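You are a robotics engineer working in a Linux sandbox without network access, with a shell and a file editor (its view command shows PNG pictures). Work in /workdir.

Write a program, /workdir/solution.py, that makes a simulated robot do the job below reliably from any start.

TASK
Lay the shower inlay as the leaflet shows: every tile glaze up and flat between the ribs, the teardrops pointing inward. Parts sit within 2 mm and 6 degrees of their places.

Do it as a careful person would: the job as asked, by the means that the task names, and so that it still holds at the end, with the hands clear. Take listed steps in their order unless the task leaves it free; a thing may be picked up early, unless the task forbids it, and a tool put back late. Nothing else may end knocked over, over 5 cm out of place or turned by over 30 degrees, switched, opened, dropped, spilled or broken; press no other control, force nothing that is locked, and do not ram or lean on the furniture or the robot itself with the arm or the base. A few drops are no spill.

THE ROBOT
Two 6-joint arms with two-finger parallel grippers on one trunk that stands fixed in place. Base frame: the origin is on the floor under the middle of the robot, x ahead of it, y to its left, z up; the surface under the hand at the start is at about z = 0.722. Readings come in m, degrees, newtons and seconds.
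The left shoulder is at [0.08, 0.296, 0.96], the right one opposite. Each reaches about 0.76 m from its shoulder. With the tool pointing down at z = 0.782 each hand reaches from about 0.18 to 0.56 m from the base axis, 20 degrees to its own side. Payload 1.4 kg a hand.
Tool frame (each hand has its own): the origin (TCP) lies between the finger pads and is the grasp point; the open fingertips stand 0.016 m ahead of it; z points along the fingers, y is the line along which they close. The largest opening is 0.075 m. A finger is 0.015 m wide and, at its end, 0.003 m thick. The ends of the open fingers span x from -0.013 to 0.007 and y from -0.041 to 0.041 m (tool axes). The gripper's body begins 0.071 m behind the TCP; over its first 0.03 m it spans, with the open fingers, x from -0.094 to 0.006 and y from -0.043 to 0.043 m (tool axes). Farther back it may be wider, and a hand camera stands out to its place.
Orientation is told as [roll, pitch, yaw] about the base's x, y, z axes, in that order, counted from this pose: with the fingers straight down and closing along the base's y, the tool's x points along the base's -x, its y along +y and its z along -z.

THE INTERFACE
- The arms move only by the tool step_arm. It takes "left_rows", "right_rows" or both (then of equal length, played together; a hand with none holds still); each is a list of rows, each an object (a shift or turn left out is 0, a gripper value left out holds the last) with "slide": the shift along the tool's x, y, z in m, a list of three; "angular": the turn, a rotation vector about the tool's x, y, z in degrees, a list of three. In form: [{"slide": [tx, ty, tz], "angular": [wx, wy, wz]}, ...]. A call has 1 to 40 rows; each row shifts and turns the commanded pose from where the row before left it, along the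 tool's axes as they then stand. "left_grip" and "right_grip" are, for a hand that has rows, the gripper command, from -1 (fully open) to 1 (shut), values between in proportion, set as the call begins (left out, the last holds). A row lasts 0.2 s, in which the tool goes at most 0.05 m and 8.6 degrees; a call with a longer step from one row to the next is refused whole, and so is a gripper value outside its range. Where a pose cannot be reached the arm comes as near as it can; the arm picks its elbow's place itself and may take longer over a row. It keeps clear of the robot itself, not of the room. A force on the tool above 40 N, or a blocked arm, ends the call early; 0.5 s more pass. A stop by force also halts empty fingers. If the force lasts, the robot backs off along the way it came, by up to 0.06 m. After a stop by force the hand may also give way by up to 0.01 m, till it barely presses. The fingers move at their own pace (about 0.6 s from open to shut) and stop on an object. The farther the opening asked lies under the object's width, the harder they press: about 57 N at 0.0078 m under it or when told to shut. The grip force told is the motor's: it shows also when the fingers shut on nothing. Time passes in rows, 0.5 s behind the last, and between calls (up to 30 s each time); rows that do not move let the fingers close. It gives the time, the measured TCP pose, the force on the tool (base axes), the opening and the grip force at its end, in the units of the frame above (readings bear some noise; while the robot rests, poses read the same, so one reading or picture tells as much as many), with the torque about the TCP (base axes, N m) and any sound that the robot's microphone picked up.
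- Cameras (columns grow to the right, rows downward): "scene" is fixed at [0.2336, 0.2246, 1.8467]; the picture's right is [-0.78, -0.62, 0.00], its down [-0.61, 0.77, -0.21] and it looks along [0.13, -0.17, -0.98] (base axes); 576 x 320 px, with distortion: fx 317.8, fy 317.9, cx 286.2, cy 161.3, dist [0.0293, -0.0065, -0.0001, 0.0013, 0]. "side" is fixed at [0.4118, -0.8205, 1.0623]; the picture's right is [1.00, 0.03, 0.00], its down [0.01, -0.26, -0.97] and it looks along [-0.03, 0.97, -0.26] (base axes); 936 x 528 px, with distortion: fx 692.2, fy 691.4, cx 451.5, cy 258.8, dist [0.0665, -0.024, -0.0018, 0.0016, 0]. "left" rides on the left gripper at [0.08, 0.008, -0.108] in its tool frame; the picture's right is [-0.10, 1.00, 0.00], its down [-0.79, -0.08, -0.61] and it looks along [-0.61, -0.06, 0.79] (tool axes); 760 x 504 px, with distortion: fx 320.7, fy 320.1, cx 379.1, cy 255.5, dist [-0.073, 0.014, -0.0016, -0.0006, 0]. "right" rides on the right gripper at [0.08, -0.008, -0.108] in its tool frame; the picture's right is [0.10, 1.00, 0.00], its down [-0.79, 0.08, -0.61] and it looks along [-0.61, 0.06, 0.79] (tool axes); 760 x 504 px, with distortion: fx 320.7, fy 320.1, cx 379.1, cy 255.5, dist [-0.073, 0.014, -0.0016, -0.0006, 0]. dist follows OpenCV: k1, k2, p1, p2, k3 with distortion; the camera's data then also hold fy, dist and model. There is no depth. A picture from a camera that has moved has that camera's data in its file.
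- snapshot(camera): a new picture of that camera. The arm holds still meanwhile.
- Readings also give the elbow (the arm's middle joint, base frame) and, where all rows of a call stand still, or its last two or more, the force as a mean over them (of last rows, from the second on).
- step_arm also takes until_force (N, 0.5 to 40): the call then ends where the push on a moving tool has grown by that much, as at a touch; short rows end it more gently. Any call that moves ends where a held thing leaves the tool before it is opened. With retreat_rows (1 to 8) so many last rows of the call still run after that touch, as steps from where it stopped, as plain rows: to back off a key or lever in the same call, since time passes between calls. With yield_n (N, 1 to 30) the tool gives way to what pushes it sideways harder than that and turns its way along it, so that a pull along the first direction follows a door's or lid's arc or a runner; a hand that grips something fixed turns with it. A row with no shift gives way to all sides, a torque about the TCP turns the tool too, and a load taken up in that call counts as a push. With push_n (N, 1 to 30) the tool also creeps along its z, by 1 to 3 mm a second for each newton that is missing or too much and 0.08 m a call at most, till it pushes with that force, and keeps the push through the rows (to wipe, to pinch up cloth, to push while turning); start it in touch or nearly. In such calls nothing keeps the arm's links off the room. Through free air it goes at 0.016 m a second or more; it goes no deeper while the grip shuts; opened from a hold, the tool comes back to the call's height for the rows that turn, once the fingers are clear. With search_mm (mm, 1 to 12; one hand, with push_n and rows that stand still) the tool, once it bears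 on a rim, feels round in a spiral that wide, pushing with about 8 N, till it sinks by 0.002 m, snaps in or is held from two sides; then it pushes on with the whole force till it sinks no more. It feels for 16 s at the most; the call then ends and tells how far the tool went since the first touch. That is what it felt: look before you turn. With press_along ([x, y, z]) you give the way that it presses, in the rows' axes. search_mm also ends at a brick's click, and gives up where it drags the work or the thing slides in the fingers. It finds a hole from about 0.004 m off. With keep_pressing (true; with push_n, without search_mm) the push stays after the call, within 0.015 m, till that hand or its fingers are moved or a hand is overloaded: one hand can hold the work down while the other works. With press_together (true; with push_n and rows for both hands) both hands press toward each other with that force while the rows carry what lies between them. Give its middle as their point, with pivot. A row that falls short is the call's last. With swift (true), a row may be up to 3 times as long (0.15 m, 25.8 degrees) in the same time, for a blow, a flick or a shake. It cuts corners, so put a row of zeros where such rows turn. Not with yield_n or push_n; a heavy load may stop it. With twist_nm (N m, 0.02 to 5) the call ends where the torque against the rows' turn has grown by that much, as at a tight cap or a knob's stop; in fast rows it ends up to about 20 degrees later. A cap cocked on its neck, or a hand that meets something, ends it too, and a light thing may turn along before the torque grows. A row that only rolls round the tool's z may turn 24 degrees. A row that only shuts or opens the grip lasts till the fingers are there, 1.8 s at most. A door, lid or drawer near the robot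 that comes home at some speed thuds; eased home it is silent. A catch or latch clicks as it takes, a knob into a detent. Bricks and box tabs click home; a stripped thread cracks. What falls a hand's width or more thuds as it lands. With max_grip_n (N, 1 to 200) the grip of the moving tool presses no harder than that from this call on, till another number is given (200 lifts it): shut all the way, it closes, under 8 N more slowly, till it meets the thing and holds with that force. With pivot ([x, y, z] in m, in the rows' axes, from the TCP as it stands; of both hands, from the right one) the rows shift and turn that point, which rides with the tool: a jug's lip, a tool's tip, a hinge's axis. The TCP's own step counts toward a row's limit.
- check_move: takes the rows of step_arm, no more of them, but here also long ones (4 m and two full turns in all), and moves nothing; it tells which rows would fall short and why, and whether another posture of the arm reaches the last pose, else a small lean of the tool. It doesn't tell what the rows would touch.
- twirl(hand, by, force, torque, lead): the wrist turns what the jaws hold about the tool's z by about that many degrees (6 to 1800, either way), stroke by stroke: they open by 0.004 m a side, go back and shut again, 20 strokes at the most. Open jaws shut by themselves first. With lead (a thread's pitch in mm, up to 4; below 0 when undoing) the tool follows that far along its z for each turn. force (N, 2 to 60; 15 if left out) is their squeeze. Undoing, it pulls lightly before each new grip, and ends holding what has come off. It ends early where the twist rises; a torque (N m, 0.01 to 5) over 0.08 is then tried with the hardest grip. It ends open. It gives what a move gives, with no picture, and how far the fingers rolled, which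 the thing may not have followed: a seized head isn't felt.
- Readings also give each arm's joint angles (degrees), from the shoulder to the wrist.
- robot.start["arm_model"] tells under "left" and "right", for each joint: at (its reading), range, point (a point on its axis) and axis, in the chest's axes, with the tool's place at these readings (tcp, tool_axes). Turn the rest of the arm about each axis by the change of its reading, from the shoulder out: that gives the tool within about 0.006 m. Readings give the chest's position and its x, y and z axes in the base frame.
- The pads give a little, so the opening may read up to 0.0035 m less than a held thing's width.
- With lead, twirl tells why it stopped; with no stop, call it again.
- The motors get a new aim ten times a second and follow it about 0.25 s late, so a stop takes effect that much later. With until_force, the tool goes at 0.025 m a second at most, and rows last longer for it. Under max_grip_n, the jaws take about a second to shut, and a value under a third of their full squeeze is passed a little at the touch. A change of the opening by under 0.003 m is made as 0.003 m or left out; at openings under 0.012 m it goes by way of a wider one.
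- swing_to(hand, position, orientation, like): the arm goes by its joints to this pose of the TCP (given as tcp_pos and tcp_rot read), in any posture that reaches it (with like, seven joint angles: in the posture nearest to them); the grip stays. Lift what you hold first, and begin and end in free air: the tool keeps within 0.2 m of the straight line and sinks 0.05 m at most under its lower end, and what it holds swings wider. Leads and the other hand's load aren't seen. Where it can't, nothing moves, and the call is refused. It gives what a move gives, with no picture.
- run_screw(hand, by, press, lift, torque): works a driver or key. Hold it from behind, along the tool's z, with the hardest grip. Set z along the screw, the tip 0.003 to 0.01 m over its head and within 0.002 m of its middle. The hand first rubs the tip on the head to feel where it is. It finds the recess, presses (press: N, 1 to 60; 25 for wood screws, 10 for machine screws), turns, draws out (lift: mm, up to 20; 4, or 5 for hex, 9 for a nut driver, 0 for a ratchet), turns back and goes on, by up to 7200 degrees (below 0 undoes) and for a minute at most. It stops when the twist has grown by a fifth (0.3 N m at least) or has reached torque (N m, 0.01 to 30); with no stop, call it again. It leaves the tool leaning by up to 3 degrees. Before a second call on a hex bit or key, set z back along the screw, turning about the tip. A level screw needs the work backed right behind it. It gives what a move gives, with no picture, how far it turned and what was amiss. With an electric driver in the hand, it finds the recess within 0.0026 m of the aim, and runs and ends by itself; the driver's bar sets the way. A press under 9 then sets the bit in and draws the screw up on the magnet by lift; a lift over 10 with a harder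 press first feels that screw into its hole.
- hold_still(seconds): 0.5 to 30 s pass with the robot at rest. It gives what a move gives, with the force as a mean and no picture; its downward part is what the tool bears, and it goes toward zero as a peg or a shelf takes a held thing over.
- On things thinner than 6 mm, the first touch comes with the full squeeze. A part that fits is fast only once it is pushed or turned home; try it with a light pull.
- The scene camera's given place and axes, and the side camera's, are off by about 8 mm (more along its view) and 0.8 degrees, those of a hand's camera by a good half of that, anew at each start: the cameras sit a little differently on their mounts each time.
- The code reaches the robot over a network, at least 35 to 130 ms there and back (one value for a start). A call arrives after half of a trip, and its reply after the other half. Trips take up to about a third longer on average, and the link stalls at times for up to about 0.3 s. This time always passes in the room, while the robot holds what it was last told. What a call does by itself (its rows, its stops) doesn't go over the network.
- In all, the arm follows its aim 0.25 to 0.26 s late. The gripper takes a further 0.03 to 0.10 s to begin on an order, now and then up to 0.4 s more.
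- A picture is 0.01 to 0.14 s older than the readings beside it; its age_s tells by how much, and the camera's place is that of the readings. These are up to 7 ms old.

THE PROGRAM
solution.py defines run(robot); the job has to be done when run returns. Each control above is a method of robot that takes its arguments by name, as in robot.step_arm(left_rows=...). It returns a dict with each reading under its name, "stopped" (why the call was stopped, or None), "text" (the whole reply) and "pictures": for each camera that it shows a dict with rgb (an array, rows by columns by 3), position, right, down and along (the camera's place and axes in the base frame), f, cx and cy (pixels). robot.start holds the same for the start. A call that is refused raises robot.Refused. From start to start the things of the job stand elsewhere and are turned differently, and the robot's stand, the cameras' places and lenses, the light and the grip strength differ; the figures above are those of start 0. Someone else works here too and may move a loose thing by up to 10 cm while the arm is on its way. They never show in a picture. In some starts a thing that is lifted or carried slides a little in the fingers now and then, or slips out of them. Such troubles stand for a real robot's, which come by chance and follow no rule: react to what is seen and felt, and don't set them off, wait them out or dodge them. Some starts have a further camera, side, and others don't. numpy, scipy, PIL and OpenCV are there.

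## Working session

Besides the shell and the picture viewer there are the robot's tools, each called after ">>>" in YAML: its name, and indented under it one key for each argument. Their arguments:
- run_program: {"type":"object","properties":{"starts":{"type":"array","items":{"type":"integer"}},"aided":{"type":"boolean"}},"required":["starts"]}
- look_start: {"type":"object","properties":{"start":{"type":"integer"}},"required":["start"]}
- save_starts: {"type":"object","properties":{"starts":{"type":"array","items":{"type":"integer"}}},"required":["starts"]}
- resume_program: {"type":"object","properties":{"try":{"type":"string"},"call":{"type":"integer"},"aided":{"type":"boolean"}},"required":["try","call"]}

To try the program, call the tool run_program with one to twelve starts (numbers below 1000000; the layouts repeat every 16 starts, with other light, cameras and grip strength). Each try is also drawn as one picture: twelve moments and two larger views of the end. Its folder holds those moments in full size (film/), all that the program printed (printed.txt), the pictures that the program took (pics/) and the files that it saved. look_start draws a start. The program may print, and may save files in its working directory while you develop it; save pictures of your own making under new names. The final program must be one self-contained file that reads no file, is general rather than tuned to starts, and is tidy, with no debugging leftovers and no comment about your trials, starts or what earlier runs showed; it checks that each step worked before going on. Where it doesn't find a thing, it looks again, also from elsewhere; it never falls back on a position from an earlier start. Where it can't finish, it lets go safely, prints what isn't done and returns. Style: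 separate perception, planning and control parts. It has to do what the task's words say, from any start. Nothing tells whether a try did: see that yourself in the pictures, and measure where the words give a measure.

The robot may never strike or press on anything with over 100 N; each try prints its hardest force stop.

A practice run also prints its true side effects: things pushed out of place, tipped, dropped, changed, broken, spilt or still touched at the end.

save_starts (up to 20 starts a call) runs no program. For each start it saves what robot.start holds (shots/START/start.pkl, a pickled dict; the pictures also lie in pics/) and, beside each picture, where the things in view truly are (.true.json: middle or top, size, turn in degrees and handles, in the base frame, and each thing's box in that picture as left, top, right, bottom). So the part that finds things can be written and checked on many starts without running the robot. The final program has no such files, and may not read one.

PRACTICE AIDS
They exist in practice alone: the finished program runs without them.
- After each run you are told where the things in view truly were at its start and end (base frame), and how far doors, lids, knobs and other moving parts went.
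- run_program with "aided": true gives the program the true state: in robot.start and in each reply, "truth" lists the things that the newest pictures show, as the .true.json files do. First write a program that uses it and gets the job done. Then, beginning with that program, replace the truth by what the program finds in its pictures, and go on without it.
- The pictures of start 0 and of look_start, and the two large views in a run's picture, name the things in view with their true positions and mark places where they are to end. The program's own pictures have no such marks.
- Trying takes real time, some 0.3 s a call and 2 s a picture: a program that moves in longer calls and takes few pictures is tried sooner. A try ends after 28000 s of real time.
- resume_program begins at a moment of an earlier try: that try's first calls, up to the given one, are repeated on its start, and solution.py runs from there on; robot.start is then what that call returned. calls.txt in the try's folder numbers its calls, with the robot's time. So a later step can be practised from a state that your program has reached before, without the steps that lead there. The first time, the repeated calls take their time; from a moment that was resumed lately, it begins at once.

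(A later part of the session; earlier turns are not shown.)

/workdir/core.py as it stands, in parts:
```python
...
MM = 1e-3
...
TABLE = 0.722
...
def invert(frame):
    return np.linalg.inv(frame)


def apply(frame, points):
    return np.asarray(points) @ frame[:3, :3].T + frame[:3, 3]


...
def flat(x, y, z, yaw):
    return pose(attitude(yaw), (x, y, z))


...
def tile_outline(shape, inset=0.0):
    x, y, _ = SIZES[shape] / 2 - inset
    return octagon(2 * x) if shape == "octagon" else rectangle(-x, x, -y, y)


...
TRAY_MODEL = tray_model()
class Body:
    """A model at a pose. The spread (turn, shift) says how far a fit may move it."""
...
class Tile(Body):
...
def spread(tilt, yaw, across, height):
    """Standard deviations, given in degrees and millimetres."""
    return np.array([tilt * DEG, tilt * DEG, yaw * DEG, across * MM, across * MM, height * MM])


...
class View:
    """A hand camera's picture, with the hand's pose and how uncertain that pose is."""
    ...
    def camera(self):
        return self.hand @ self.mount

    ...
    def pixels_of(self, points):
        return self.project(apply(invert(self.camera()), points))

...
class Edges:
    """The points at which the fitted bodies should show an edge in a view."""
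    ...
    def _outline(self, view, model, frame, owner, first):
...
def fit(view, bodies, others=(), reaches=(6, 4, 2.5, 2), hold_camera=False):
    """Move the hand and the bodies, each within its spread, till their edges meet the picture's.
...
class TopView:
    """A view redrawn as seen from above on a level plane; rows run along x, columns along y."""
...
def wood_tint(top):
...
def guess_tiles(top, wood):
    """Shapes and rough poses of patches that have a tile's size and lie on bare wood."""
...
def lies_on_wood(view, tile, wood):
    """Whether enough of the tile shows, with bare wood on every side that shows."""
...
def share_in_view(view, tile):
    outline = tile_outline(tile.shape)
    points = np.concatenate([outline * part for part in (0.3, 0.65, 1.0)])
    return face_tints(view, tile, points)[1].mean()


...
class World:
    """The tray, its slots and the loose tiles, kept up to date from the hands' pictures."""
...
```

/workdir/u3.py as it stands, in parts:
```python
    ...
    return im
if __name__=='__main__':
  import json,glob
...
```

View /workdir/runs/008_start0/film.png

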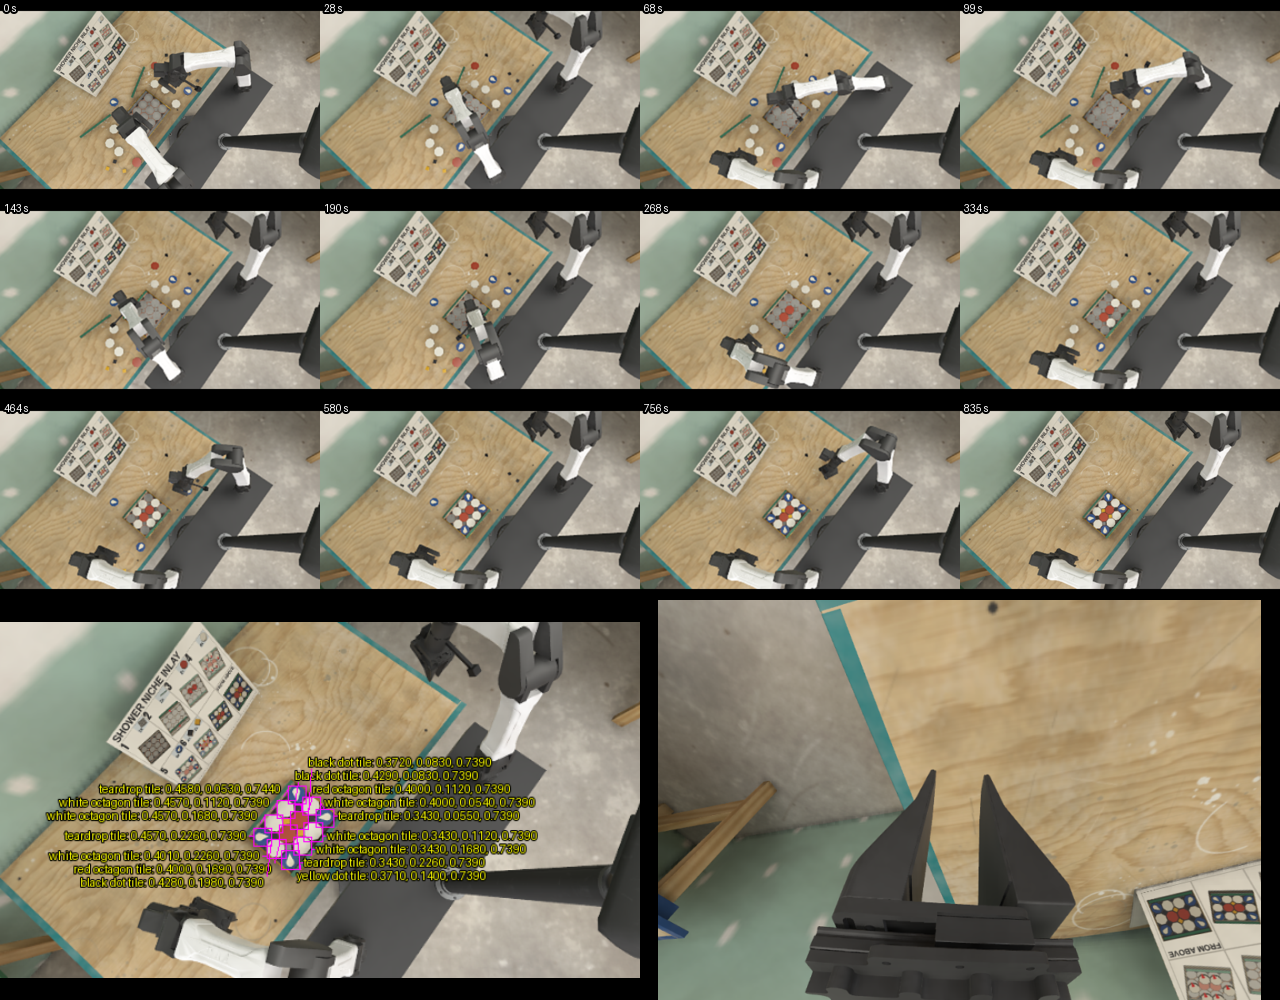

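```bash
cd /workdir && grep -v '^  #\|^    adj' runs/008_start0/log.txt | cut -c1-220 | grep -v '^  took' | tail -n +24; echo; sed -n '/^PLAN/,$p' runs/008_start0/log.txt | head -64 | cut -c1-190
```

```text
white [ 0.29 -0.02] 11 0.36
PLAN green tile at (-94, 0) mm in the tray left cost 1.89 from [0.58 0.02] grasp [ 0. 15.  8.] 0.028200000000000003 t 51.1 1.0
  !! play left stopped in row 6 (left hand): the held thing left the tool; the commanded pose is now the measured one t: 120.7 | left_tcp_pos: [0.5592, 0.0608, 0.8061] | left_tcp_rot: [8.3, -14.0, -72.4] | left_force: [3
TROUBLE the left hand did not get there
PLAN green tile at (94, 0) mm in the tray left cost 1.83 from [0.57 0.03] grasp [-0. 10.  8.] 0.028200000000000003 t 123.4 1.0
LAID 0.62 [0.19 0.55 0.23] [-0.09 -1.02 -1.22]
PLAN green tile at (-94, 0) mm in the tray left cost 1.99 from [0.6 0.4] grasp [180.  -0.  -8.] 0.028200000000000003 t 157.5 0.5
  !! play left stopped in row 3 (left hand): the force on the tool passed its limit at 44 N (the readings are from after the stop); the commanded pose is now the measured one t: 188.8 | left_tcp_pos: [0.3049, 0.1945, 0.7
  !! play left stopped in row 3 (left hand): the force on the tool passed its limit at 45 N (the readings are from after the stop); the commanded pose is now the measured one t: 192.7 | left_tcp_pos: [0.3014, 0.1968, 0.7
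LAID 0.94 [0.34 2.91 1.91] [-1.62 -0.32 -2.11]
PLAN red tile at (0, 28) mm in the tray left cost 0.31 from [0.26 0.41] grasp [-90.  -0.   0.] 0.067 t 198.6 0.2
LAID 0.94 [-0.    0.46 -0.65] [-0.21 -0.36 -0.48]
PLAN red tile at (0, -28) mm in the tray right cost 0.9 from [ 0.56 -0.14] grasp [45. 15.  0.] 0.067 t 106.5 0.1
LAID 0.89 [-0.14 -0.39 -0.34] [-0.34 -0.12  0.14]
PLAN white tile at (57, 28) mm in the tray left cost 0.39 from [0.38 0.43] grasp [-0. -0.  0.] 0.067 t 228.3 0.7
  !! play left stopped in row 7 (left hand): the held thing left the tool; the commanded pose is now the measured one t: 275.5 | left_tcp_pos: [0.3947, 0.4095, 0.7865] | left_tcp_rot: [1.9, 2.0, -0.9] | left_force: [-2.0
TROUBLE the left hand did not get there
PLAN white tile at (-57, 28) mm in the tray left cost 0.39 from [0.38 0.43] grasp [-0. -0.  0.] 0.067 t 278.6 0.7
LAID 1.0 [-0.5  -0.19  0.41] [-0.29 -2.16 -0.19]
PLAN white tile at (0, -86) mm in the tray right cost 0.46 from [ 0.4  -0.06] grasp [-45.  -0.   0.] 0.067 t 266.1 0.6
LAID 1.0 [-0.44 -0.23  0.06] [ 0.03 -0.7  -0.17]
PLAN white tile at (57, -28) mm in the tray left cost 0.47 from [ 0.29 -0.02] grasp [-0. -0.  0.] 0.067 t 305.3 0.5
LAID 1.0 [-0.25 -0.19  0.25] [ 0.4  -1.17  0.05]
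PLAN white tile at (0, 86) mm in the tray left cost 0.49 from [0.46 0.42] grasp [-90.  -0.   0.] 0.067 t 360.9 0.3
LAID 1.0 [-0.17  0.01  0.12] [0.16 0.32 1.03]
PLAN white tile at (57, 28) mm in the tray left cost 0.55 from [0.5  0.34] grasp [-45.   5.   0.] 0.067 t 392.4 0.2
LAID 1.0 [-0.38 -0.37 -0.34] [-0.79 -0.81 -0.02]
PLAN white tile at (-57, -28) mm in the tray right cost 0.57 from [ 0.48 -0.04] grasp [-45.  -0.   0.] 0.067 t 334.4 0.1
LAID 1.0 [ 0.12  0.11 -0.29] [-0.11 -1.1  -0.15]
PLAN blue tile at (-57, -86) mm in the tray right cost 0.45 from [ 0.28 -0.14] grasp [-0. -0.  0.] 0.067 t 453.5 0.5
  !! play right stopped in row 13 (right hand): the held thing left the tool; the commanded pose is now the measured one t: 470.3 | left_tcp_pos: [0.3371, 0.438, 0.918] | left_tcp_rot: [2.4, 1.6, 18.0] | left_force: [-0.
TROUBLE the right hand did not get there
PLAN blue tile at (-57, -86) mm in the tray left cost 0.46 from [0.3  0.32] grasp [-0. -0.  0.] 0.067 t 422.6 0.5
LAID 0.87 [-1.15  0.05  1.  ] [-0.   -0.51  1.15]
PLAN blue tile at (-57, 86) mm in the tray left cost 0.76 from [ 0.32 -0.05] grasp [-0. -0.  0.] 0.067 t 503.6 0.3
LAID 0.68 [-0.39 -0.15 -0.6 ] [-0.62  0.88 -1.46]
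PLAN blue tile at (57, -86) mm in the tray right cost 0.94 from [ 0.41 -0.14] grasp [-90.  15.   0.] 0.067 t 480.5 0.2
LAID 1.0 [-1.82 -0.08  2.08] [-0.19 -6.9   5.26]
PLAN blue tile at (57, 86) mm in the tray left cost 1.35 from [0.61 0.22] grasp [135.  20.   0.] 0.067 t 540.3 0.1
LAID 1.0 [ 0.45 -0.55 -0.4 ] [-0.67 -0.29  0.37]
PLAN yellow tile at (28, 0) mm in the tray left cost 0.48 from [0.28 0.49] grasp [-90.  -0.   0.] 0.0344 t 605.4 0.4
LAID 1.0 [-0.41 -0.02 -0.72] [ 0.36 -0.23  2.92]
PLAN black tile at (-28, -57) mm in the tray right cost 0.54 from [ 0.28 -0.24] grasp [-90.  -0.   0.] 0.0344 t 579.9 0.4
LAID 0.97 [ 3.11  2.3  -0.87] [-0.36 -1.74 -1.95]
PLAN black tile at (28, 57) mm in the tray left cost 0.6 from [0.36 0.49] grasp [-90.  -0.   0.] 0.0344 t 650.7 0.3
LAID 0.93 [-2.89  0.04  0.78] [-0.25  1.63 -0.1 ]
PLAN yellow tile at (-28, 0) mm in the tray left cost 0.66 from [0.37 0.54] grasp [-0. -0.  0.] 0.0344 t 712.9 0.2
LAID 1.0 [-0.23  0.29 -1.19] [-0.35 -2.82 -0.08]
PLAN black tile at (28, -57) mm in the tray right cost 0.89 from [ 0.35 -0.24] grasp [90. 15.  0.] 0.0344 t 687.8 0.2
LAID 0.79 [-0.   -0.54 -0.7 ] [0.31 0.51 0.09]
PLAN black tile at (-28, 57) mm in the tray right cost 1.72 from [ 0.55 -0.25] grasp [-0. 25.  0.] 0.0344 t 780.9 0.1
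LAID 0.55 [-1.36 -0.47 -1.23] [0.37 1.7  0.63]

PLAN green tile at (-94, 0) mm in the tray left cost 1.89 from [0.58 0.02] grasp [ 0. 15.  8.] 0.028200000000000003 t 51.1 1.0
  #14 l sure11 d[0.27 0.23 0.29 0.53 3.25 0.41] z54.4 loose 20
  #15 l sure11 d[ 0.17  0.14  0.1  -0.66  1.1  -0.68] z19.3
    adjust [ -0.21   0.11  -0.07   2.21  -1.05 -11.3 ] lag [1.01 0.27 2.  ] F [-2.7  1.   0.3]
  #16 l sure11 d[ 0.07  0.13 -0.2  -1.57 -0.64 -0.15] z9.7
    adjust [ 0.04 -0.06  0.03 -1.32  2.22 -1.64] lag [ 0.26  0.38 -0.26] F [ 1.8 -1.3 -0.7]
  #17 l sure11 d[ 0.09  0.14 -0.2  -1.59 -0.51 -0.79] z5.3
    adjust [-0.14 -0.32  0.08  1.48  0.65  2.74] lag [ 0.3   0.34 -0.1 ] F [ 3.  -2.3 -0.6]
  #18 l sure11 d[ 0.09  0.19 -0.14 -1.47 -0.04 -0.57] z8.0
  took 0.0136 36.4
  !! play left stopped in row 6 (left hand): the held thing left the tool; the commanded pose is now the measured one t: 120.7 | left_tcp_pos: [0.5592, 0.0608, 0.8061] | left_tcp_rot: [8.3, 
TROUBLE the left hand did not get there
  #19 l sure11 d[-0.    0.3  -0.02 -0.82  0.46 -0.55] z125.4 loose 20
PLAN green tile at (94, 0) mm in the tray left cost 1.83 from [0.57 0.03] grasp [-0. 10.  8.] 0.028200000000000003 t 123.4 1.0
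  #20 l sure11 d[ 0.05  0.15 -0.13 -0.8  -0.33  0.74] z57.0 loose 20
  #21 l sure11 d[ 0.05  0.11  0.12 -0.08  1.69  0.04] z22.2
    adjust [ -0.08   0.1   -0.15  -0.65  -0.4  -14.13] lag [ 0.68 -1.31  2.26] F [-0.8  0.2  0.6]
  #22 l sure11 d[ 0.15  0.14 -0.1  -1.52 -0.34 -0.26] z7.1
    adjust [ 0.12 -0.28 -0.07  0.79  0.67  0.94] lag [-0.27 -0.19  0.04] F [-0.4  0.9 -1.2]
  #23 l sure11 d[ 0.13  0.13 -0.11 -1.3   0.02 -0.45] z5.5
    adjust [-0.26 -0.22  0.26  1.34 -0.76  2.51] lag [ 1.21 -0.51  1.93] F [-1.7  0.1  0.5]
  #24 l sure11 d[ 0.05  0.15 -0.11 -1.15 -0.48 -0.18] z9.9
    adjust [ 0.09  0.18  0.26 -1.39  0.97 -1.87] lag [ 0.4   0.37 -0.2 ] F [ 2.3 -1.  -0.3]
  #25 l sure11 d[ 0.11  0.2  -0.18 -1.63 -0.6  -0.32] z5.9
    adjust [-0.08 -0.12 -0.02  1.31 -0.41  2.18] lag [ 1.26 -0.46  1.02] F [ 0.7  0.2 -0.5]
  took 0.0136 45.9
  #26 l sure11 d[ 0.28 -0.08 -0.19 -1.38 -1.21  0.37] z47.8 load 0.82/11 g[ 64.33   0.   -21.53][  0.99 -10.61  -7.88] w13.3
  #27 l sure11 d[ 0.12  0.12 -0.13 -1.42  0.02  0.1 ] z35.5 load 0.76/11 g[ 64.4    0.   -21.51][  0.69 -10.53  -7.55] w13.3
    adjust [-0.62 -0.22  0.27  2.19 -1.75 -0.82] lag [-1.18  1.99  0.62] F [-0.2 -0.5 -0.7]
  #28 l sure11 d[ 0.06  0.14 -0.13 -1.15 -0.06  0.  ] z34.3 load 0.73/11 g[ 64.46   0.   -21.5 ][  0.43 -10.48  -7.27] w13.3
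    adjust [-0.11  0.57  0.47 -0.25 -0.41 -9.55] lag [-1.15  0.29  2.45] F [-1.   0.5  2.8]
  #29 l sure11 d[ 0.1   0.02 -0.06 -0.86  0.8   0.44] z27.0 load 0.73/11 g[ 64.53   0.   -21.49][  0.21 -10.5   -7.03] w13.3
    adjust [ 0.23  0.6   0.31 -0.46  0.93 -2.32] lag [-0.63 -0.28  4.35] F [-2.4  0.8  4.7]
  #30 l sure11 d[ 0.01 -0.   -0.12 -1.05 -0.08  0.61] z26.8 load 0.73/11 g[ 64.57   0.   -21.48][  0.02 -10.45  -6.82] w13.3
    adjust [ 0.16  0.09  0.39 -0.68  1.   -2.16] lag [-0.15 -1.15  6.42] F [-2.7  0.3  7.2]
  #31 l sure11 d[-0.04  0.05 -0.14 -0.81  0.36  0.3 ] z26.9 load 0.73/11 g[ 64.6    0.   -21.48][ -0.15 -10.42  -6.63] w13.3
    adjust [ 0.13  0.3   0.51 -0.82  1.02 -2.2 ] lag [ 0.54 -1.67  8.02] F [-1.8  0.7 11.6]
  #32 l sure11 d[ 0.04  0.02 -0.19 -0.89 -0.26  0.67] z26.8 load 0.72/11 g[ 64.62   0.   -21.47][ -0.29 -10.37  -6.48] w13.3
    adjust [ 0.15  0.43  0.59 -0.92  1.05 -2.1 ] lag [ 1.5  -2.39  9.51] F [-4.1  0.4 15.7]
  #33 l sure11 d[ 0.06  0.   -0.15 -0.61 -0.13  1.03] z26.7 load 0.69/11 g[ 64.64   0.   -21.47][ -0.45 -10.31  -6.31] w13.3
    adjust [ 0.12  0.13  0.54 -1.12  1.03 -1.97] lag [ 2.37 -2.92 10.99] F [-2.  -0.1 20.1]
  #34 l sure11 d[ 0.   -0.02 -0.1  -0.74 -0.22  0.62] z26.8 load 0.67/11 g[ 64.66   0.   -21.47][ -0.56 -10.28  -6.19] w13.3
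    adjust [ 0.23  0.59  0.5  -1.13  1.   -1.98] lag [ 3.21 -3.71 12.36] F [-4.6  0.2 22.9]
  #35 l sure11 d[ 0.06 -0.01 -0.19 -0.48 -0.36  1.25] z26.6 load 0.73/11 g[ 64.64   0.   -21.47][ -0.56 -10.21  -6.19] w13.3
    adjust [ 0.26  0.29  0.35 -1.2   0.98 -1.74] lag [ 4.17 -4.56 13.7 ] F [-3.4 -2.2 26.7]
  #36 l sure11 d[ 0.11 -0.01 -0.1  -0.6  -0.03  0.91] z26.5 load 0.73/11 g[ 64.63   0.   -21.47][ -0.6  -10.16  -6.16] w13.3
    adjust [ 0.2   0.31  0.16 -1.23  0.93 -1.6 ] lag [ 5.37 -4.83 14.9 ] F [-3.2 -2.2 27.8]
  #37 l sure11 d[ 0.07  0.27 -0.07 -1.49  0.12 -1.41] z64.6
LAID 0.62 [0.19 0.55 0.23] [-0.09 -1.02 -1.22]
PLAN green tile at (-94, 0) mm in the tray left cost 1.99 from [0.6 0.4] grasp [180.  -0.  -8.] 0.028200000000000003 t 157.5 0.5
  #38 l sure10 d[-0.04 -0.06 -0.12  1.2  -1.24 -0.19] z54.5 loose 19
  #39 l sure10 d[-0.   -0.   -0.04  0.16  0.68  0.27] z22.1
    adjust [ -0.02  -0.07  -0.11  -0.84  -1.48 -14.09] lag [ 0.29 -0.68  2.55] F [-2.   0.4  0.7]
  #40 l sure10 d[-0.02  0.01  0.02  0.89  1.58  0.18] z8.4
  took 0.0136 35.6
  #41 l sure11 d[ 0.    0.04  0.03 -0.88  0.57 -0.63] z48.2 load 1.00/110 g[ 55.27   0.86 -10.13][-179.78   -0.69   -5.03] w13.6
  #42 l sure11 d[ 0.08  0.09  0.08 -1.    0.73  0.02] z38.0 load 1.00/111 g[ 55.33   0.82 -10.59][-179.79   -0.68   -5.26] w13.6
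    adjust [  0.01  -0.15   0.01  -0.77   1.15 -13.89] lag [ 0.91 -0.68  5.76] F [ 2.1 -2.5 19.6]
  #43 l sure11 d[ 0.05  0.07 -0.19 -1.59 -0.6   1.09] z29.2 load 0.99/111 g[ 55.34   0.68 -10.84][179.99  -0.82  -5.74] w13.6
    adjust [-0.31  0.84  0.18  1.51 -0.17 -4.67] lag [-2.05  0.8   9.48] F [-1.  -4.2 24.8]
  #44 l sure11 d[ 0.03 -0.11 -0.39  0.18 -1.28  1.28] z29.3 load 0.99/110 g[ 55.27   0.64 -11.04][179.91  -0.64  -5.9 ] w13.6
    adjust [-0.56  0.04  0.26  1.42 -0.3  -4.72] lag [-5.67  2.55 11.65] F [-1.7 -5.8 29.8]
  #45 l sure11 d[-0.27 -0.49 -0.12  1.67 -1.7   2.92] z29.1 load 0.95/110 g[ 55.13   0.58 -11.11][179.73  -0.25  -5.99] w13.6
  !! play left stopped in row 3 (left hand): the force on the tool passed its limit at 44 N (the readings are from after the stop); the commanded pose is now the measured one t: 188.8 | left
```

```bash
cd /workdir && cat > show.py <<'E'
from core import *
import pickle,sys
np.set_printoptions(suppress=True,linewidth=200,precision=2)
U=np.r_[[57.3]*3,[1e3]*3]
def load(run):
    D=pickle.load(open(f'runs/{run}/log.pkl','rb'));return D['log']
def mkview(e):
    e=dict(e);e['rgb']=cv2.imdecode(e['rgb'],1);return View(e,e['hand'],e['cov'],e['mount'],e['opening'])
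def outline(im,v,kind,T,col,k=1,o0=(0,0)):
    t=Tile(kind,T);o=tile_outline(t.shape);n=20
    o=np.concatenate([np.linspace(a,b,n) for a,b in zip(o,np.roll(o,-1,0))])
    p=v.pixels_of(apply(T,np.c_[o,np.full(len(o),t.height)]))
    cv2.polylines(im,[np.round(((p-o0+.5)*k-.5)*16).astype(np.int32)],True,col,1,cv2.LINE_AA,4)
def panel(e,n,crop=None,k=1,draw=True):
    v=mkview(e);x0,y0,w,h=crop or (0,0,760,504)
    im=cv2.resize(v.rgb[y0:y0+h,x0:x0+w],None,fx=k,fy=k,interpolation=cv2.INTER_CUBIC if k>1 else cv2.INTER_AREA)
    if draw:
        for kind,T,sc in e['loose']:
            if share_in_view(v,Tile(kind,T))>.1: outline(im,v,kind,T,(255,0,255) if sc>.6 else (0,255,255),k,(x0,y0))
        for kind,T,sc in e['extra']+([e['load']] if e['load'] else []): outline(im,v,kind,T,(255,0,0),k,(x0,y0))
    cv2.putText(im,str(n),(4,18),0,.6,(255,255,0),2);return im
if __name__=='__main__':
    L=load(sys.argv[1]);ns=[int(x) for x in sys.argv[2].split(',')];mode=sys.argv[3] if len(sys.argv)>3 else 'f'
    crop,k,c={'f':(None,.66,3),'c':((230,0,300,340),1.25,4),'z':((280,130,200,200),2,4),'F':(None,1,2)}[mode[0]]
    ims=[panel(L[n],n,crop,k,'n' not in mode) for n in ns];c=min(c,len(ims))
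    while len(ims)%c: ims.append(ims[0]*0)
    cv2.imwrite('tmp/v.png',np.vstack([np.hstack(ims[i:i+c]) for i in range(0,len(ims),c)])[...,::-1])
E
python show.py 008_start0 18,25,27,30,37,41,43,45 c; awk '/^PLAN red tile at \(0, 28/,/^LAID/' runs/008_start0/log.txt | cut -c1-170;  awk '/^PLAN blue tile at \(57, -86/,/^LAID/' runs/008_start0/log.txt | cut -c1-170
```

```text
PLAN red tile at (0, 28) mm in the tray left cost 0.31 from [0.26 0.41] grasp [-90.  -0.   0.] 0.067 t 198.6 0.2
  #52 l sure10 d[-0.01  0.15 -0.13 -1.63 -0.65 -0.54] z44.8 loose 18
  #53 l sure10 d[-0.06  0.28 -0.04 -2.29 -0.33 -0.61] z9.2
    adjust [ 0.07 -0.5   0.28  1.29  0.6  -4.21] lag [ 0.52 -0.21 -4.2 ] F [-0.8 -1.   0.8]
  #54 l sure10 d[-0.01  0.21 -0.1  -1.24 -0.29  0.04] z5.5
  took 0.0533 22.4
  #55 l sure11 d[ 0.03  0.28  0.06 -0.33  1.12 -0.75] z37.8 load 0.96/76 g[ 3.91  0.03 -4.31][90.11  0.04  0.1 ] w53.3
  #56 l sure11 d[ 0.02  0.14 -0.01 -0.96  0.06 -0.26] z26.2 load 0.96/87 g[ 3.79  0.06 -4.14][90.12  0.15  0.24] w53.3
    adjust [0.13 0.02 0.27 1.17 0.96 3.3 ] lag [-0.73 -0.81 -4.6 ] F [-1.2  0.9 -0.6]
  #57 l sure11 d[-0.03  0.09 -0.17 -0.47 -1.05  0.12] z28.6 load 0.95/88 g[ 3.73  0.05 -4.1 ][90.14  0.04  0.34] w53.3
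    adjust [ 0.02 -0.28  0.32  0.12  1.22  0.84] lag [-0.51 -0.82 -5.35] F [ 0.7 -0.9 -0.6]
  #58 l sure11 d[ 0.04  0.21 -0.15 -1.17 -0.55 -0.34] z28.4 load 0.96/88 g[ 3.75  0.05 -4.13][90.01  0.02  0.32] w53.3
    adjust [-0.12 -0.11  0.14  0.7   0.41 -5.39] lag [-1.47 -0.73 -3.76] F [-0.9 -1.  -0.9]
  #59 l sure11 d[-0.04  0.14 -0.11 -0.67 -0.37  0.17] z24.9 load 0.96/89 g[ 3.7   0.05 -4.04][89.97  0.02  0.43] w53.3
    adjust [-0.12 -0.02  0.11  0.64 -0.17 -2.04] lag [-1.26 -1.06 -4.31] F [-1.2  1.1  0. ]
  #60 l sure11 d[ 0.02  0.13 -0.07 -0.67  0.22 -0.34] z22.1 load 0.98/88 g[ 3.81  0.04 -4.15][90.09  0.12  0.3 ] w53.3
  #61 l sure11 d[ 0.02  0.19 -0.07 -0.62 -0.2  -0.34] z62.4
LAID 0.94 [-0.    0.46 -0.65] [-0.21 -0.36 -0.48]
PLAN blue tile at (57, -86) mm in the tray right cost 0.94 from [ 0.41 -0.14] grasp [-90.  15.   0.] 0.067 t 480.5 0.2
  #181 r sure11 d[-0.01 -0.07 -0.1   0.04 -0.06  0.11] z50.2 loose 8
  #182 r sure10 d[ 0.02 -0.03  0.01 -0.47  0.65  0.18] z14.3
    adjust [ 0.02 -0.16 -0.02  1.37 -1.53 -9.35] lag [-0.33 -1.25  1.17] F [-0.9  0.3  0.4]
  #183 r sure10 d[ 0.05 -0.04 -0.02 -0.33  0.39  0.03] z6.0
    adjust [ 0.09 -0.12  0.01  0.41  0.44 -1.01] lag [-0.76 -1.65 -0.33] F [ 1.3  1.1 -0.6]
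  #184 r sure10 d[ 0.04  0.05  0.03 -0.39  0.27  0.25] z3.7
    adjust [-0.02  0.12 -0.02  0.24  0.7   1.28] lag [-0.68 -1.41 -0.21] F [ 0.5 -0.1  0.1]
  #185 r sure10 d[-0.02  0.03 -0.01 -0.37 -0.05  0.01] z4.7
  took 0.053 21.8
  #186 r sure11 d[ 0.07  0.16  0.01 -0.18  0.26  0.42] z44.3 load 0.98/88 g[ 0.75 -0.04 -6.19][89.94  0.32 13.98] w53.0
  #187 r sure11 d[ 0.07  0.06 -0.16  0.64 -1.08  0.06] z33.1 load 0.91/88 g[ 0.95 -0.14 -6.33][89.7  -0.13 13.68] w53.0
    adjust [-0.23  0.33  0.49 -0.52  0.55 -9.79] lag [ 0.09 -0.13  0.76] F [ 0.5 -1.   0.1]
  #188 r sure11 d[-0.03  0.02 -0.06 -0.26 -0.06  0.11] z22.1 load 0.97/90 g[ 1.6   0.18 -7.28][89.87  0.35 13.26] w53.0
    adjust [-0.49 -0.1  -0.01 -0.66 -0.12  2.06] lag [-0.19  0.69 -0.39] F [-0.7 -1.5 -1.4]
  #189 r sure11 d[ 0.01  0.01 -0.14 -0.16 -0.5  -0.09] z22.7 load 0.95/90 g[ 1.79  0.19 -7.58][89.84  0.43 13.13] w53.0
    adjust [-0.3   0.14 -0.03  0.12 -0.79  1.63] lag [ 0.36  0.94 -0.42] F [-1.2 -1.7 -1.2]
  #190 r sure11 d[ 0.07  0.05 -0.08 -0.34 -0.06  0.17] z24.4 load 0.98/90 g[ 1.61  0.15 -7.35][89.8   0.39 13.32] w53.0
    adjust [ 0.27 -0.11  0.06 -0.6  -0.39 -0.26] lag [-0.05  0.8  -2.46] F [ 0.9  0.5 -0.5]
  #191 r sure11 d[ 0.01  0.03  0.   -0.65  0.01 -0.37] z21.6 load 0.92/89 g[ 2.02  0.22 -7.77][89.86  0.45 12.77] w53.0
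    adjust [-0.32  0.18 -0.05  0.71 -0.41  2.98] lag [-0.38  0.98 -2.14] F [-0.4 -0.4 -1.4]
  #192 r sure11 d[ 0.04  0.06 -0.04 -0.7  -0.1   0.15] z25.0 load 0.96/89 g[ 1.78  0.2  -7.65][89.87  0.58 13.16] w53.0
    adjust [-0.07 -0.31 -0.06  0.89 -0.32 -0.56] lag [-0.85  1.18 -1.08] F [-0.3 -1.2 -0.3]
  #193 r sure11 d[ 0.08  0.01 -0.06 -0.54 -0.09  0.23] z25.6 load 0.98/89 g[ 1.67  0.13 -7.45][89.74  0.39 13.24] w53.0
    adjust [ 0.13 -0.15  0.08  0.58 -0.15 -1.31] lag [-0.61  1.66  1.53] F [-1.2 -2.3 -0.2]
  #194 r sure11 d[ 0.07  0.   -0.06 -0.59  0.04  0.29] z27.0 load 0.94/90 g[ 1.43  0.15 -7.17][89.85  0.53 13.52] w53.0
    adjust [ 0.15 -0.37 -0.04  0.08 -0.63 -2.92] lag [-1.25  1.89 -1.36] F [ 2.5  2.5 -1.7]
  #195 r sure11 d[-0.01  0.07 -0.09 -0.38 -0.37 -0.14] z21.0 load 0.94/89 g[ 1.92  0.46 -7.44][90.59  1.24 12.72] w53.0
    adjust [-1.06  0.26 -0.76  0.5  -0.38  3.22] lag [-0.01  1.05  0.33] F [-2.8 -2.5  0.1]
  #196 r sure11 d[ 0.03  0.13 -0.08 -0.55 -0.45 -0.67] z69.5
LAID 1.0 [-1.82 -0.08  2.08] [-0.19 -6.9   5.26]
```

View /workdir/tmp/v.png

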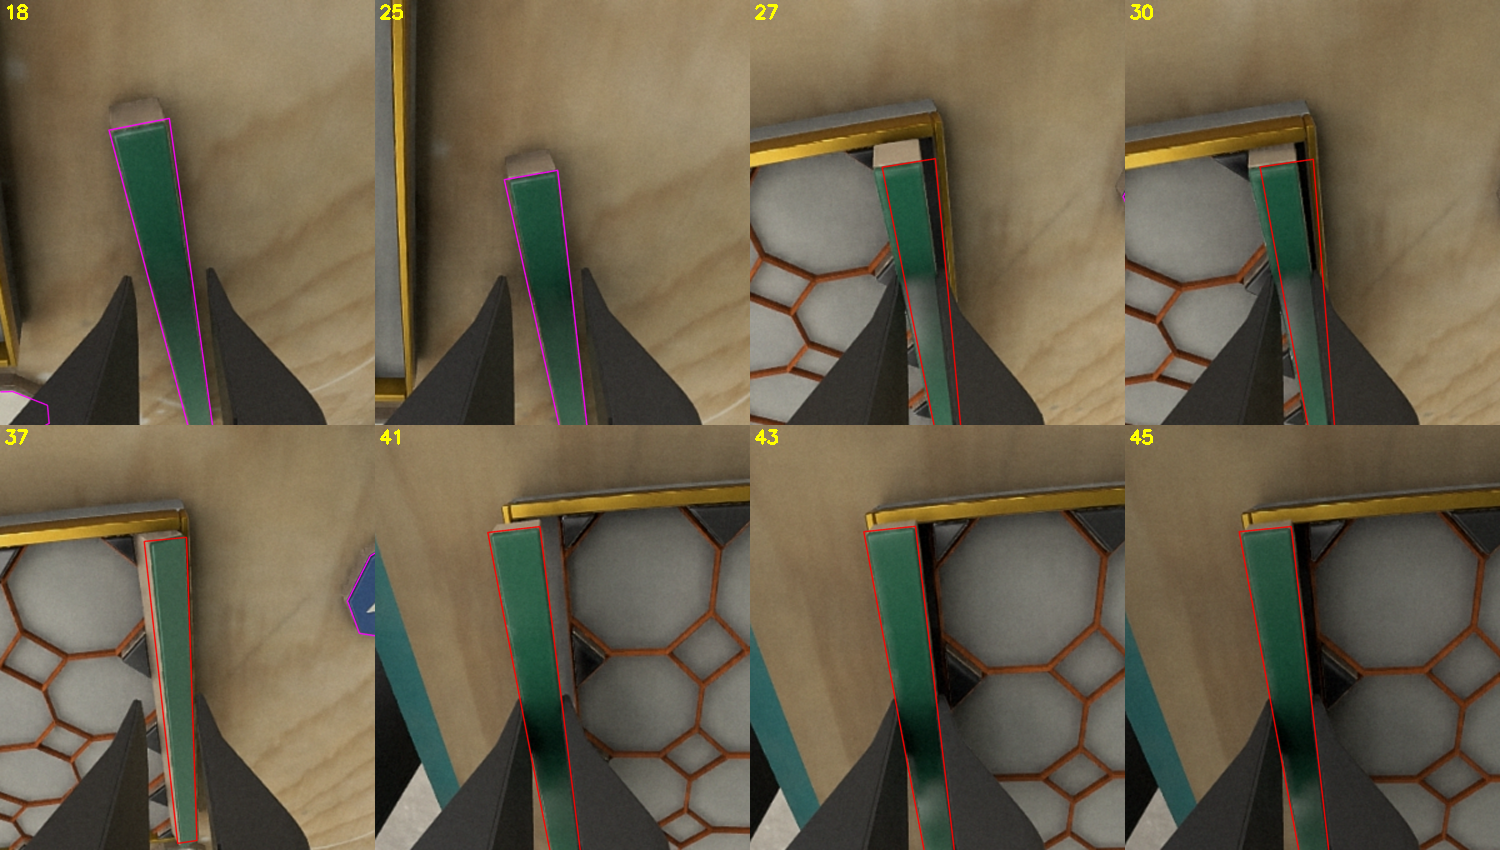

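```bash
cd /workdir && grep -v '^  #\|^    adj' runs/008_start2/log.txt | cut -c1-170 | grep -v '^  took' | sed -n '1,4p;22,48p'; grep '^  #' runs/008_start2/log.txt | head -22 | cut -c1-100; python show.py 008_start2 0,1,2,7,8,9 f
```

```text
left mount [ 0.21  0.13 -0.23  3.71 -0.23 -6.12] 0.97723515312393
right mount [-0.19  0.11 -0.42 -6.13  0.3   1.02] 1.0
tray True [0.4  0.1  0.73]
tray True [0.4  0.1  0.73]
green [ 0.66 -0.23] 89 0.48
black [ 0.39 -0.28] -19 0.34
black [ 0.6  -0.32] 67 0.39
white [ 0.42 -0.15] -8 0.36
white [ 0.27 -0.16] 3 0.31
white [ 0.53 -0.14] 19 0.5
PLAN green tile at (-94, 0) mm in the tray right cost 3.24 from [ 0.63 -0.24] grasp [ -0.  15. -15.] 0.028200000000000003 t 99.2 1.9
TROUBLE the tile is not where it was
no plan ['green tile at (94, 0) mm in the tray', 'green tile at (-94, 0) mm in the tray']
PLAN red tile at (0, -28) mm in the tray left cost 0.28 from [0.28 0.36] grasp [45. -0.  0.] 0.067 t 49.7 0.1
LAID 0.99 [-0.08 -0.   -0.51] [-0.86  0.01 -0.2 ]
PLAN white tile at (57, -28) mm in the tray left cost 0.39 from [0.39 0.38] grasp [45. -0.  0.] 0.067 t 138.7 0.6
LAID 1.0 [-0.25 -0.45 -0.03] [-0.31 -0.74  0.04]
PLAN white tile at (-57, 28) mm in the tray left cost 0.39 from [0.38 0.29] grasp [45. -0.  0.] 0.067 t 163.0 0.5
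LAID 1.0 [-0.23 -0.26  0.05] [-0.77 -0.85  0.06]
PLAN white tile at (-57, -28) mm in the tray right cost 0.42 from [ 0.27 -0.16] grasp [-45.  -5.  -0.] 0.067 t 118.3 0.3
TROUBLE the tile is not where it was
PLAN white tile at (-57, -28) mm in the tray right cost 0.43 from [ 0.27 -0.16] grasp [-45.  -5.  -0.] 0.067 t 197.6 0.3
TROUBLE the tile is not where it was
PLAN white tile at (-57, -28) mm in the tray right cost 0.43 from [ 0.27 -0.16] grasp [-45.  -5.  -0.] 0.067 t 206.0 0.4
TROUBLE the tile is not where it was
PLAN blue tile at (-57, 86) mm in the tray left cost 0.61 from [0.47 0.27] grasp [90. -0.  0.] 0.067 t 188.9 0.4
LAID 1.0 [-0.94 -0.64  0.97] [-0.1  -0.96 -0.51]
PLAN blue tile at (57, 86) mm in the tray left cost 0.68 from [0.26 0.27] grasp [180.  -0.   0.] 0.067 t 241.6 0.3
LAID 0.99 [ 0.53 -0.28  0.67] [-1.19  0.16 -1.63]
PLAN blue tile at (-57, -86) mm in the tray right cost 0.89 from [ 0.44 -0.25] grasp [90. -0.  0.] 0.067 t 219.5 0.2
LAID 0.67 [-0.  0.  0.] [-0. -0.  0.]
  #0 l sure11 d[0.15 0.   0.13 1.61 1.78 0.34] z84.6 loose 3
  #1 l sure11 d[-0.2   0.02 -0.26  0.57 -0.73  1.81] z91.0 loose 7
  #2 l sure11 d[-0.11  0.59 -0.4   0.24 -3.39  0.39] z186.7 loose 9
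  #3 l sure11 d[-0.26  0.14  0.01  0.61  0.48  0.1 ] z190.7 loose 11
  #4 l sure10 d[ 0.08  0.15  0.08  0.42  1.44 -0.12] z191.0 loose 14
  #5 l sure11 d[ 0.07  0.27  0.1   0.56  2.36 -0.17] z187.9 loose 14
  #6 l sure11 d[-0.1   0.04  0.03  0.75  1.73  0.98] z191.8 loose 14
  #7 r sure11 d[ 0.29 -0.51  0.28  1.38 -1.58  0.41] z76.0 loose 18
  #8 r sure11 d[ 0.1  -0.68  0.26 -1.57 -1.48  1.62] z81.6 loose 18
  #9 r sure00 d[-0.01  0.05  0.02 -0.4   0.44 -0.55] z173.5 loose 19
  #10 r sure11 d[ 0.13 -0.31 -0.26  3.25  1.52  0.11] z175.6 loose 22
  #11 r sure10 d[ 0.34 -0.17 -0.04  2.31  2.32  1.13] z183.9 loose 23
  #12 r sure00 d[ 0.02  0.05  0.05 -0.21  0.77 -0.27] z169.2 loose 22
  #13 r sure11 d[-0.62  0.17  0.02 -0.26 -2.72 -1.85] z174.5 loose 23
  #14 r sure00 d[ 0.1  -0.09 -0.02  1.15  0.08  0.23] z51.7 loose 20
  #15 r sure00 d[ 0.1   0.01  0.05  0.43  0.2  -0.04] z133.7 loose 19
  #16 l sure10 d[-0.07  0.08  0.23 -0.41 -0.44  0.63] z49.7 loose 19
  #17 l sure11 d[ 0.06 -0.07 -0.08 -0.08 -1.01  0.78] z14.4
  #18 l sure10 d[-0.04  0.07 -0.11 -0.35 -1.16  0.24] z5.4
  #19 l sure11 d[-0.   -0.22  0.24  1.1   0.92  0.05] z44.5 load 0.98/91 g[ 2.52 -0.01 -5.01][-44.99
  #20 l sure11 d[-0.01 -0.08  0.12  0.19 -0.25  0.17] z31.5 load 0.97/91 g[ 2.39  0.   -4.91][-45.07
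  #21 l sure11 d[ 0.01 -0.03  0.02 -0.44 -0.95  0.24] z22.3 load 1.00/91 g[ 2.48  0.03 -4.91][-44.91
```

View /workdir/tmp/v.png

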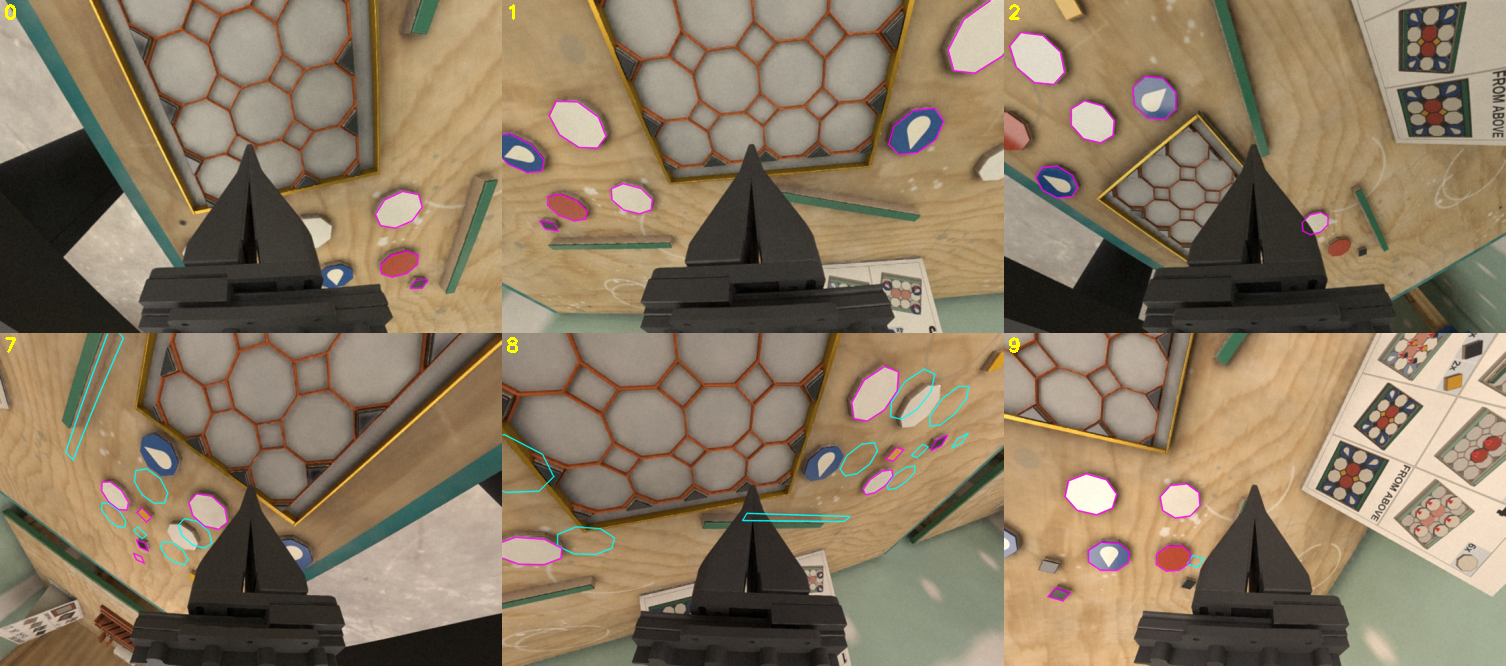

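```bash
cd /workdir && cat > u8.py <<'E'
from show import *
L=load('008_start0');L2=load('008_start2')
ims=[panel(L[18],18,(290,60,100,90),4,False),panel(L[40],40,(320,20,100,90),4,False),panel(L[27],27,(305,85,100,90),4,False),panel(L[41],41,(300,50,100,90),4,False),
panel(L2[1],1,(540,270,100,90),4,False),panel(L2[0],0,(660,250,100,90),4,False),panel(L2[7],7,(70,60,100,90),4,False),panel(L[37],37,(310,60,100,90),4,False)]
cv2.imwrite('tmp/v.png',np.vstack([np.hstack(ims[:4]),np.hstack(ims[4:])])[...,::-1])
import core
for n in (0,1,2,3,5,6):
    e=L2[n];v=mkview(e);top=TopView(v,TABLE+.01,.002);wood=wood_tint(top)
    for shape,p,yaw in guess_tiles(top,wood):
        if shape=='strip':
            eye=v.camera()[:3,3];p=p+(eye[:2]-p)*(5.7*MM)/(eye[2]-TABLE-.01)
            t=Tile('green',flat(*p,TABLE,yaw),spread(.3,10,4,.3));fit(v,[t],reaches=(5,3),hold_camera=True);fit(v,[t],reaches=(3,2),hold_camera=True)
            print(n,p,round(t.score,2),t.seen,lies_on_wood(v,t,wood))
e=L[27];v=mkview(e);t=Tile(*e['load'][:2],World.HELD);t.in_hand=True
E=Edges(v,[t],[]);print(len(E.owner),len(E._outline(v,t.model,invert(v.camera())@t.pose,0,0)))
E=Edges(v,[t],[Body(TRAY_MODEL,e['tray'])]);print(len(E.owner))
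E
python u8.py
```

```text
0 [0.23 0.1 ] 0.86 274 False
0 [0.23 0.14] 0.84 248 False
0 [ 0.63 -0.18] 1.0 129 False
0 [ 0.63 -0.11] 0.79 124 False
1 [0.58 0.21] 1.0 136 False
1 [0.58 0.23] 0.92 145 False
2 [0.57 0.19] 0.5 84 True
2 [0.58 0.21] 0.55 78 True
3 [0.23 0.14] 0.64 109 False
3 [0.23 0.16] 0.75 128 False
3 [0.57 0.21] 1.0 162 True
6 [0.22 0.14] 0.46 68 False
6 [0.22 0.23] 0.47 135 False
6 [0.22 0.34] 0.26 168 False
6 [0.22 0.43] 0.44 115 False
6 [0.57 0.21] 1.0 152 False
11 102
11
```

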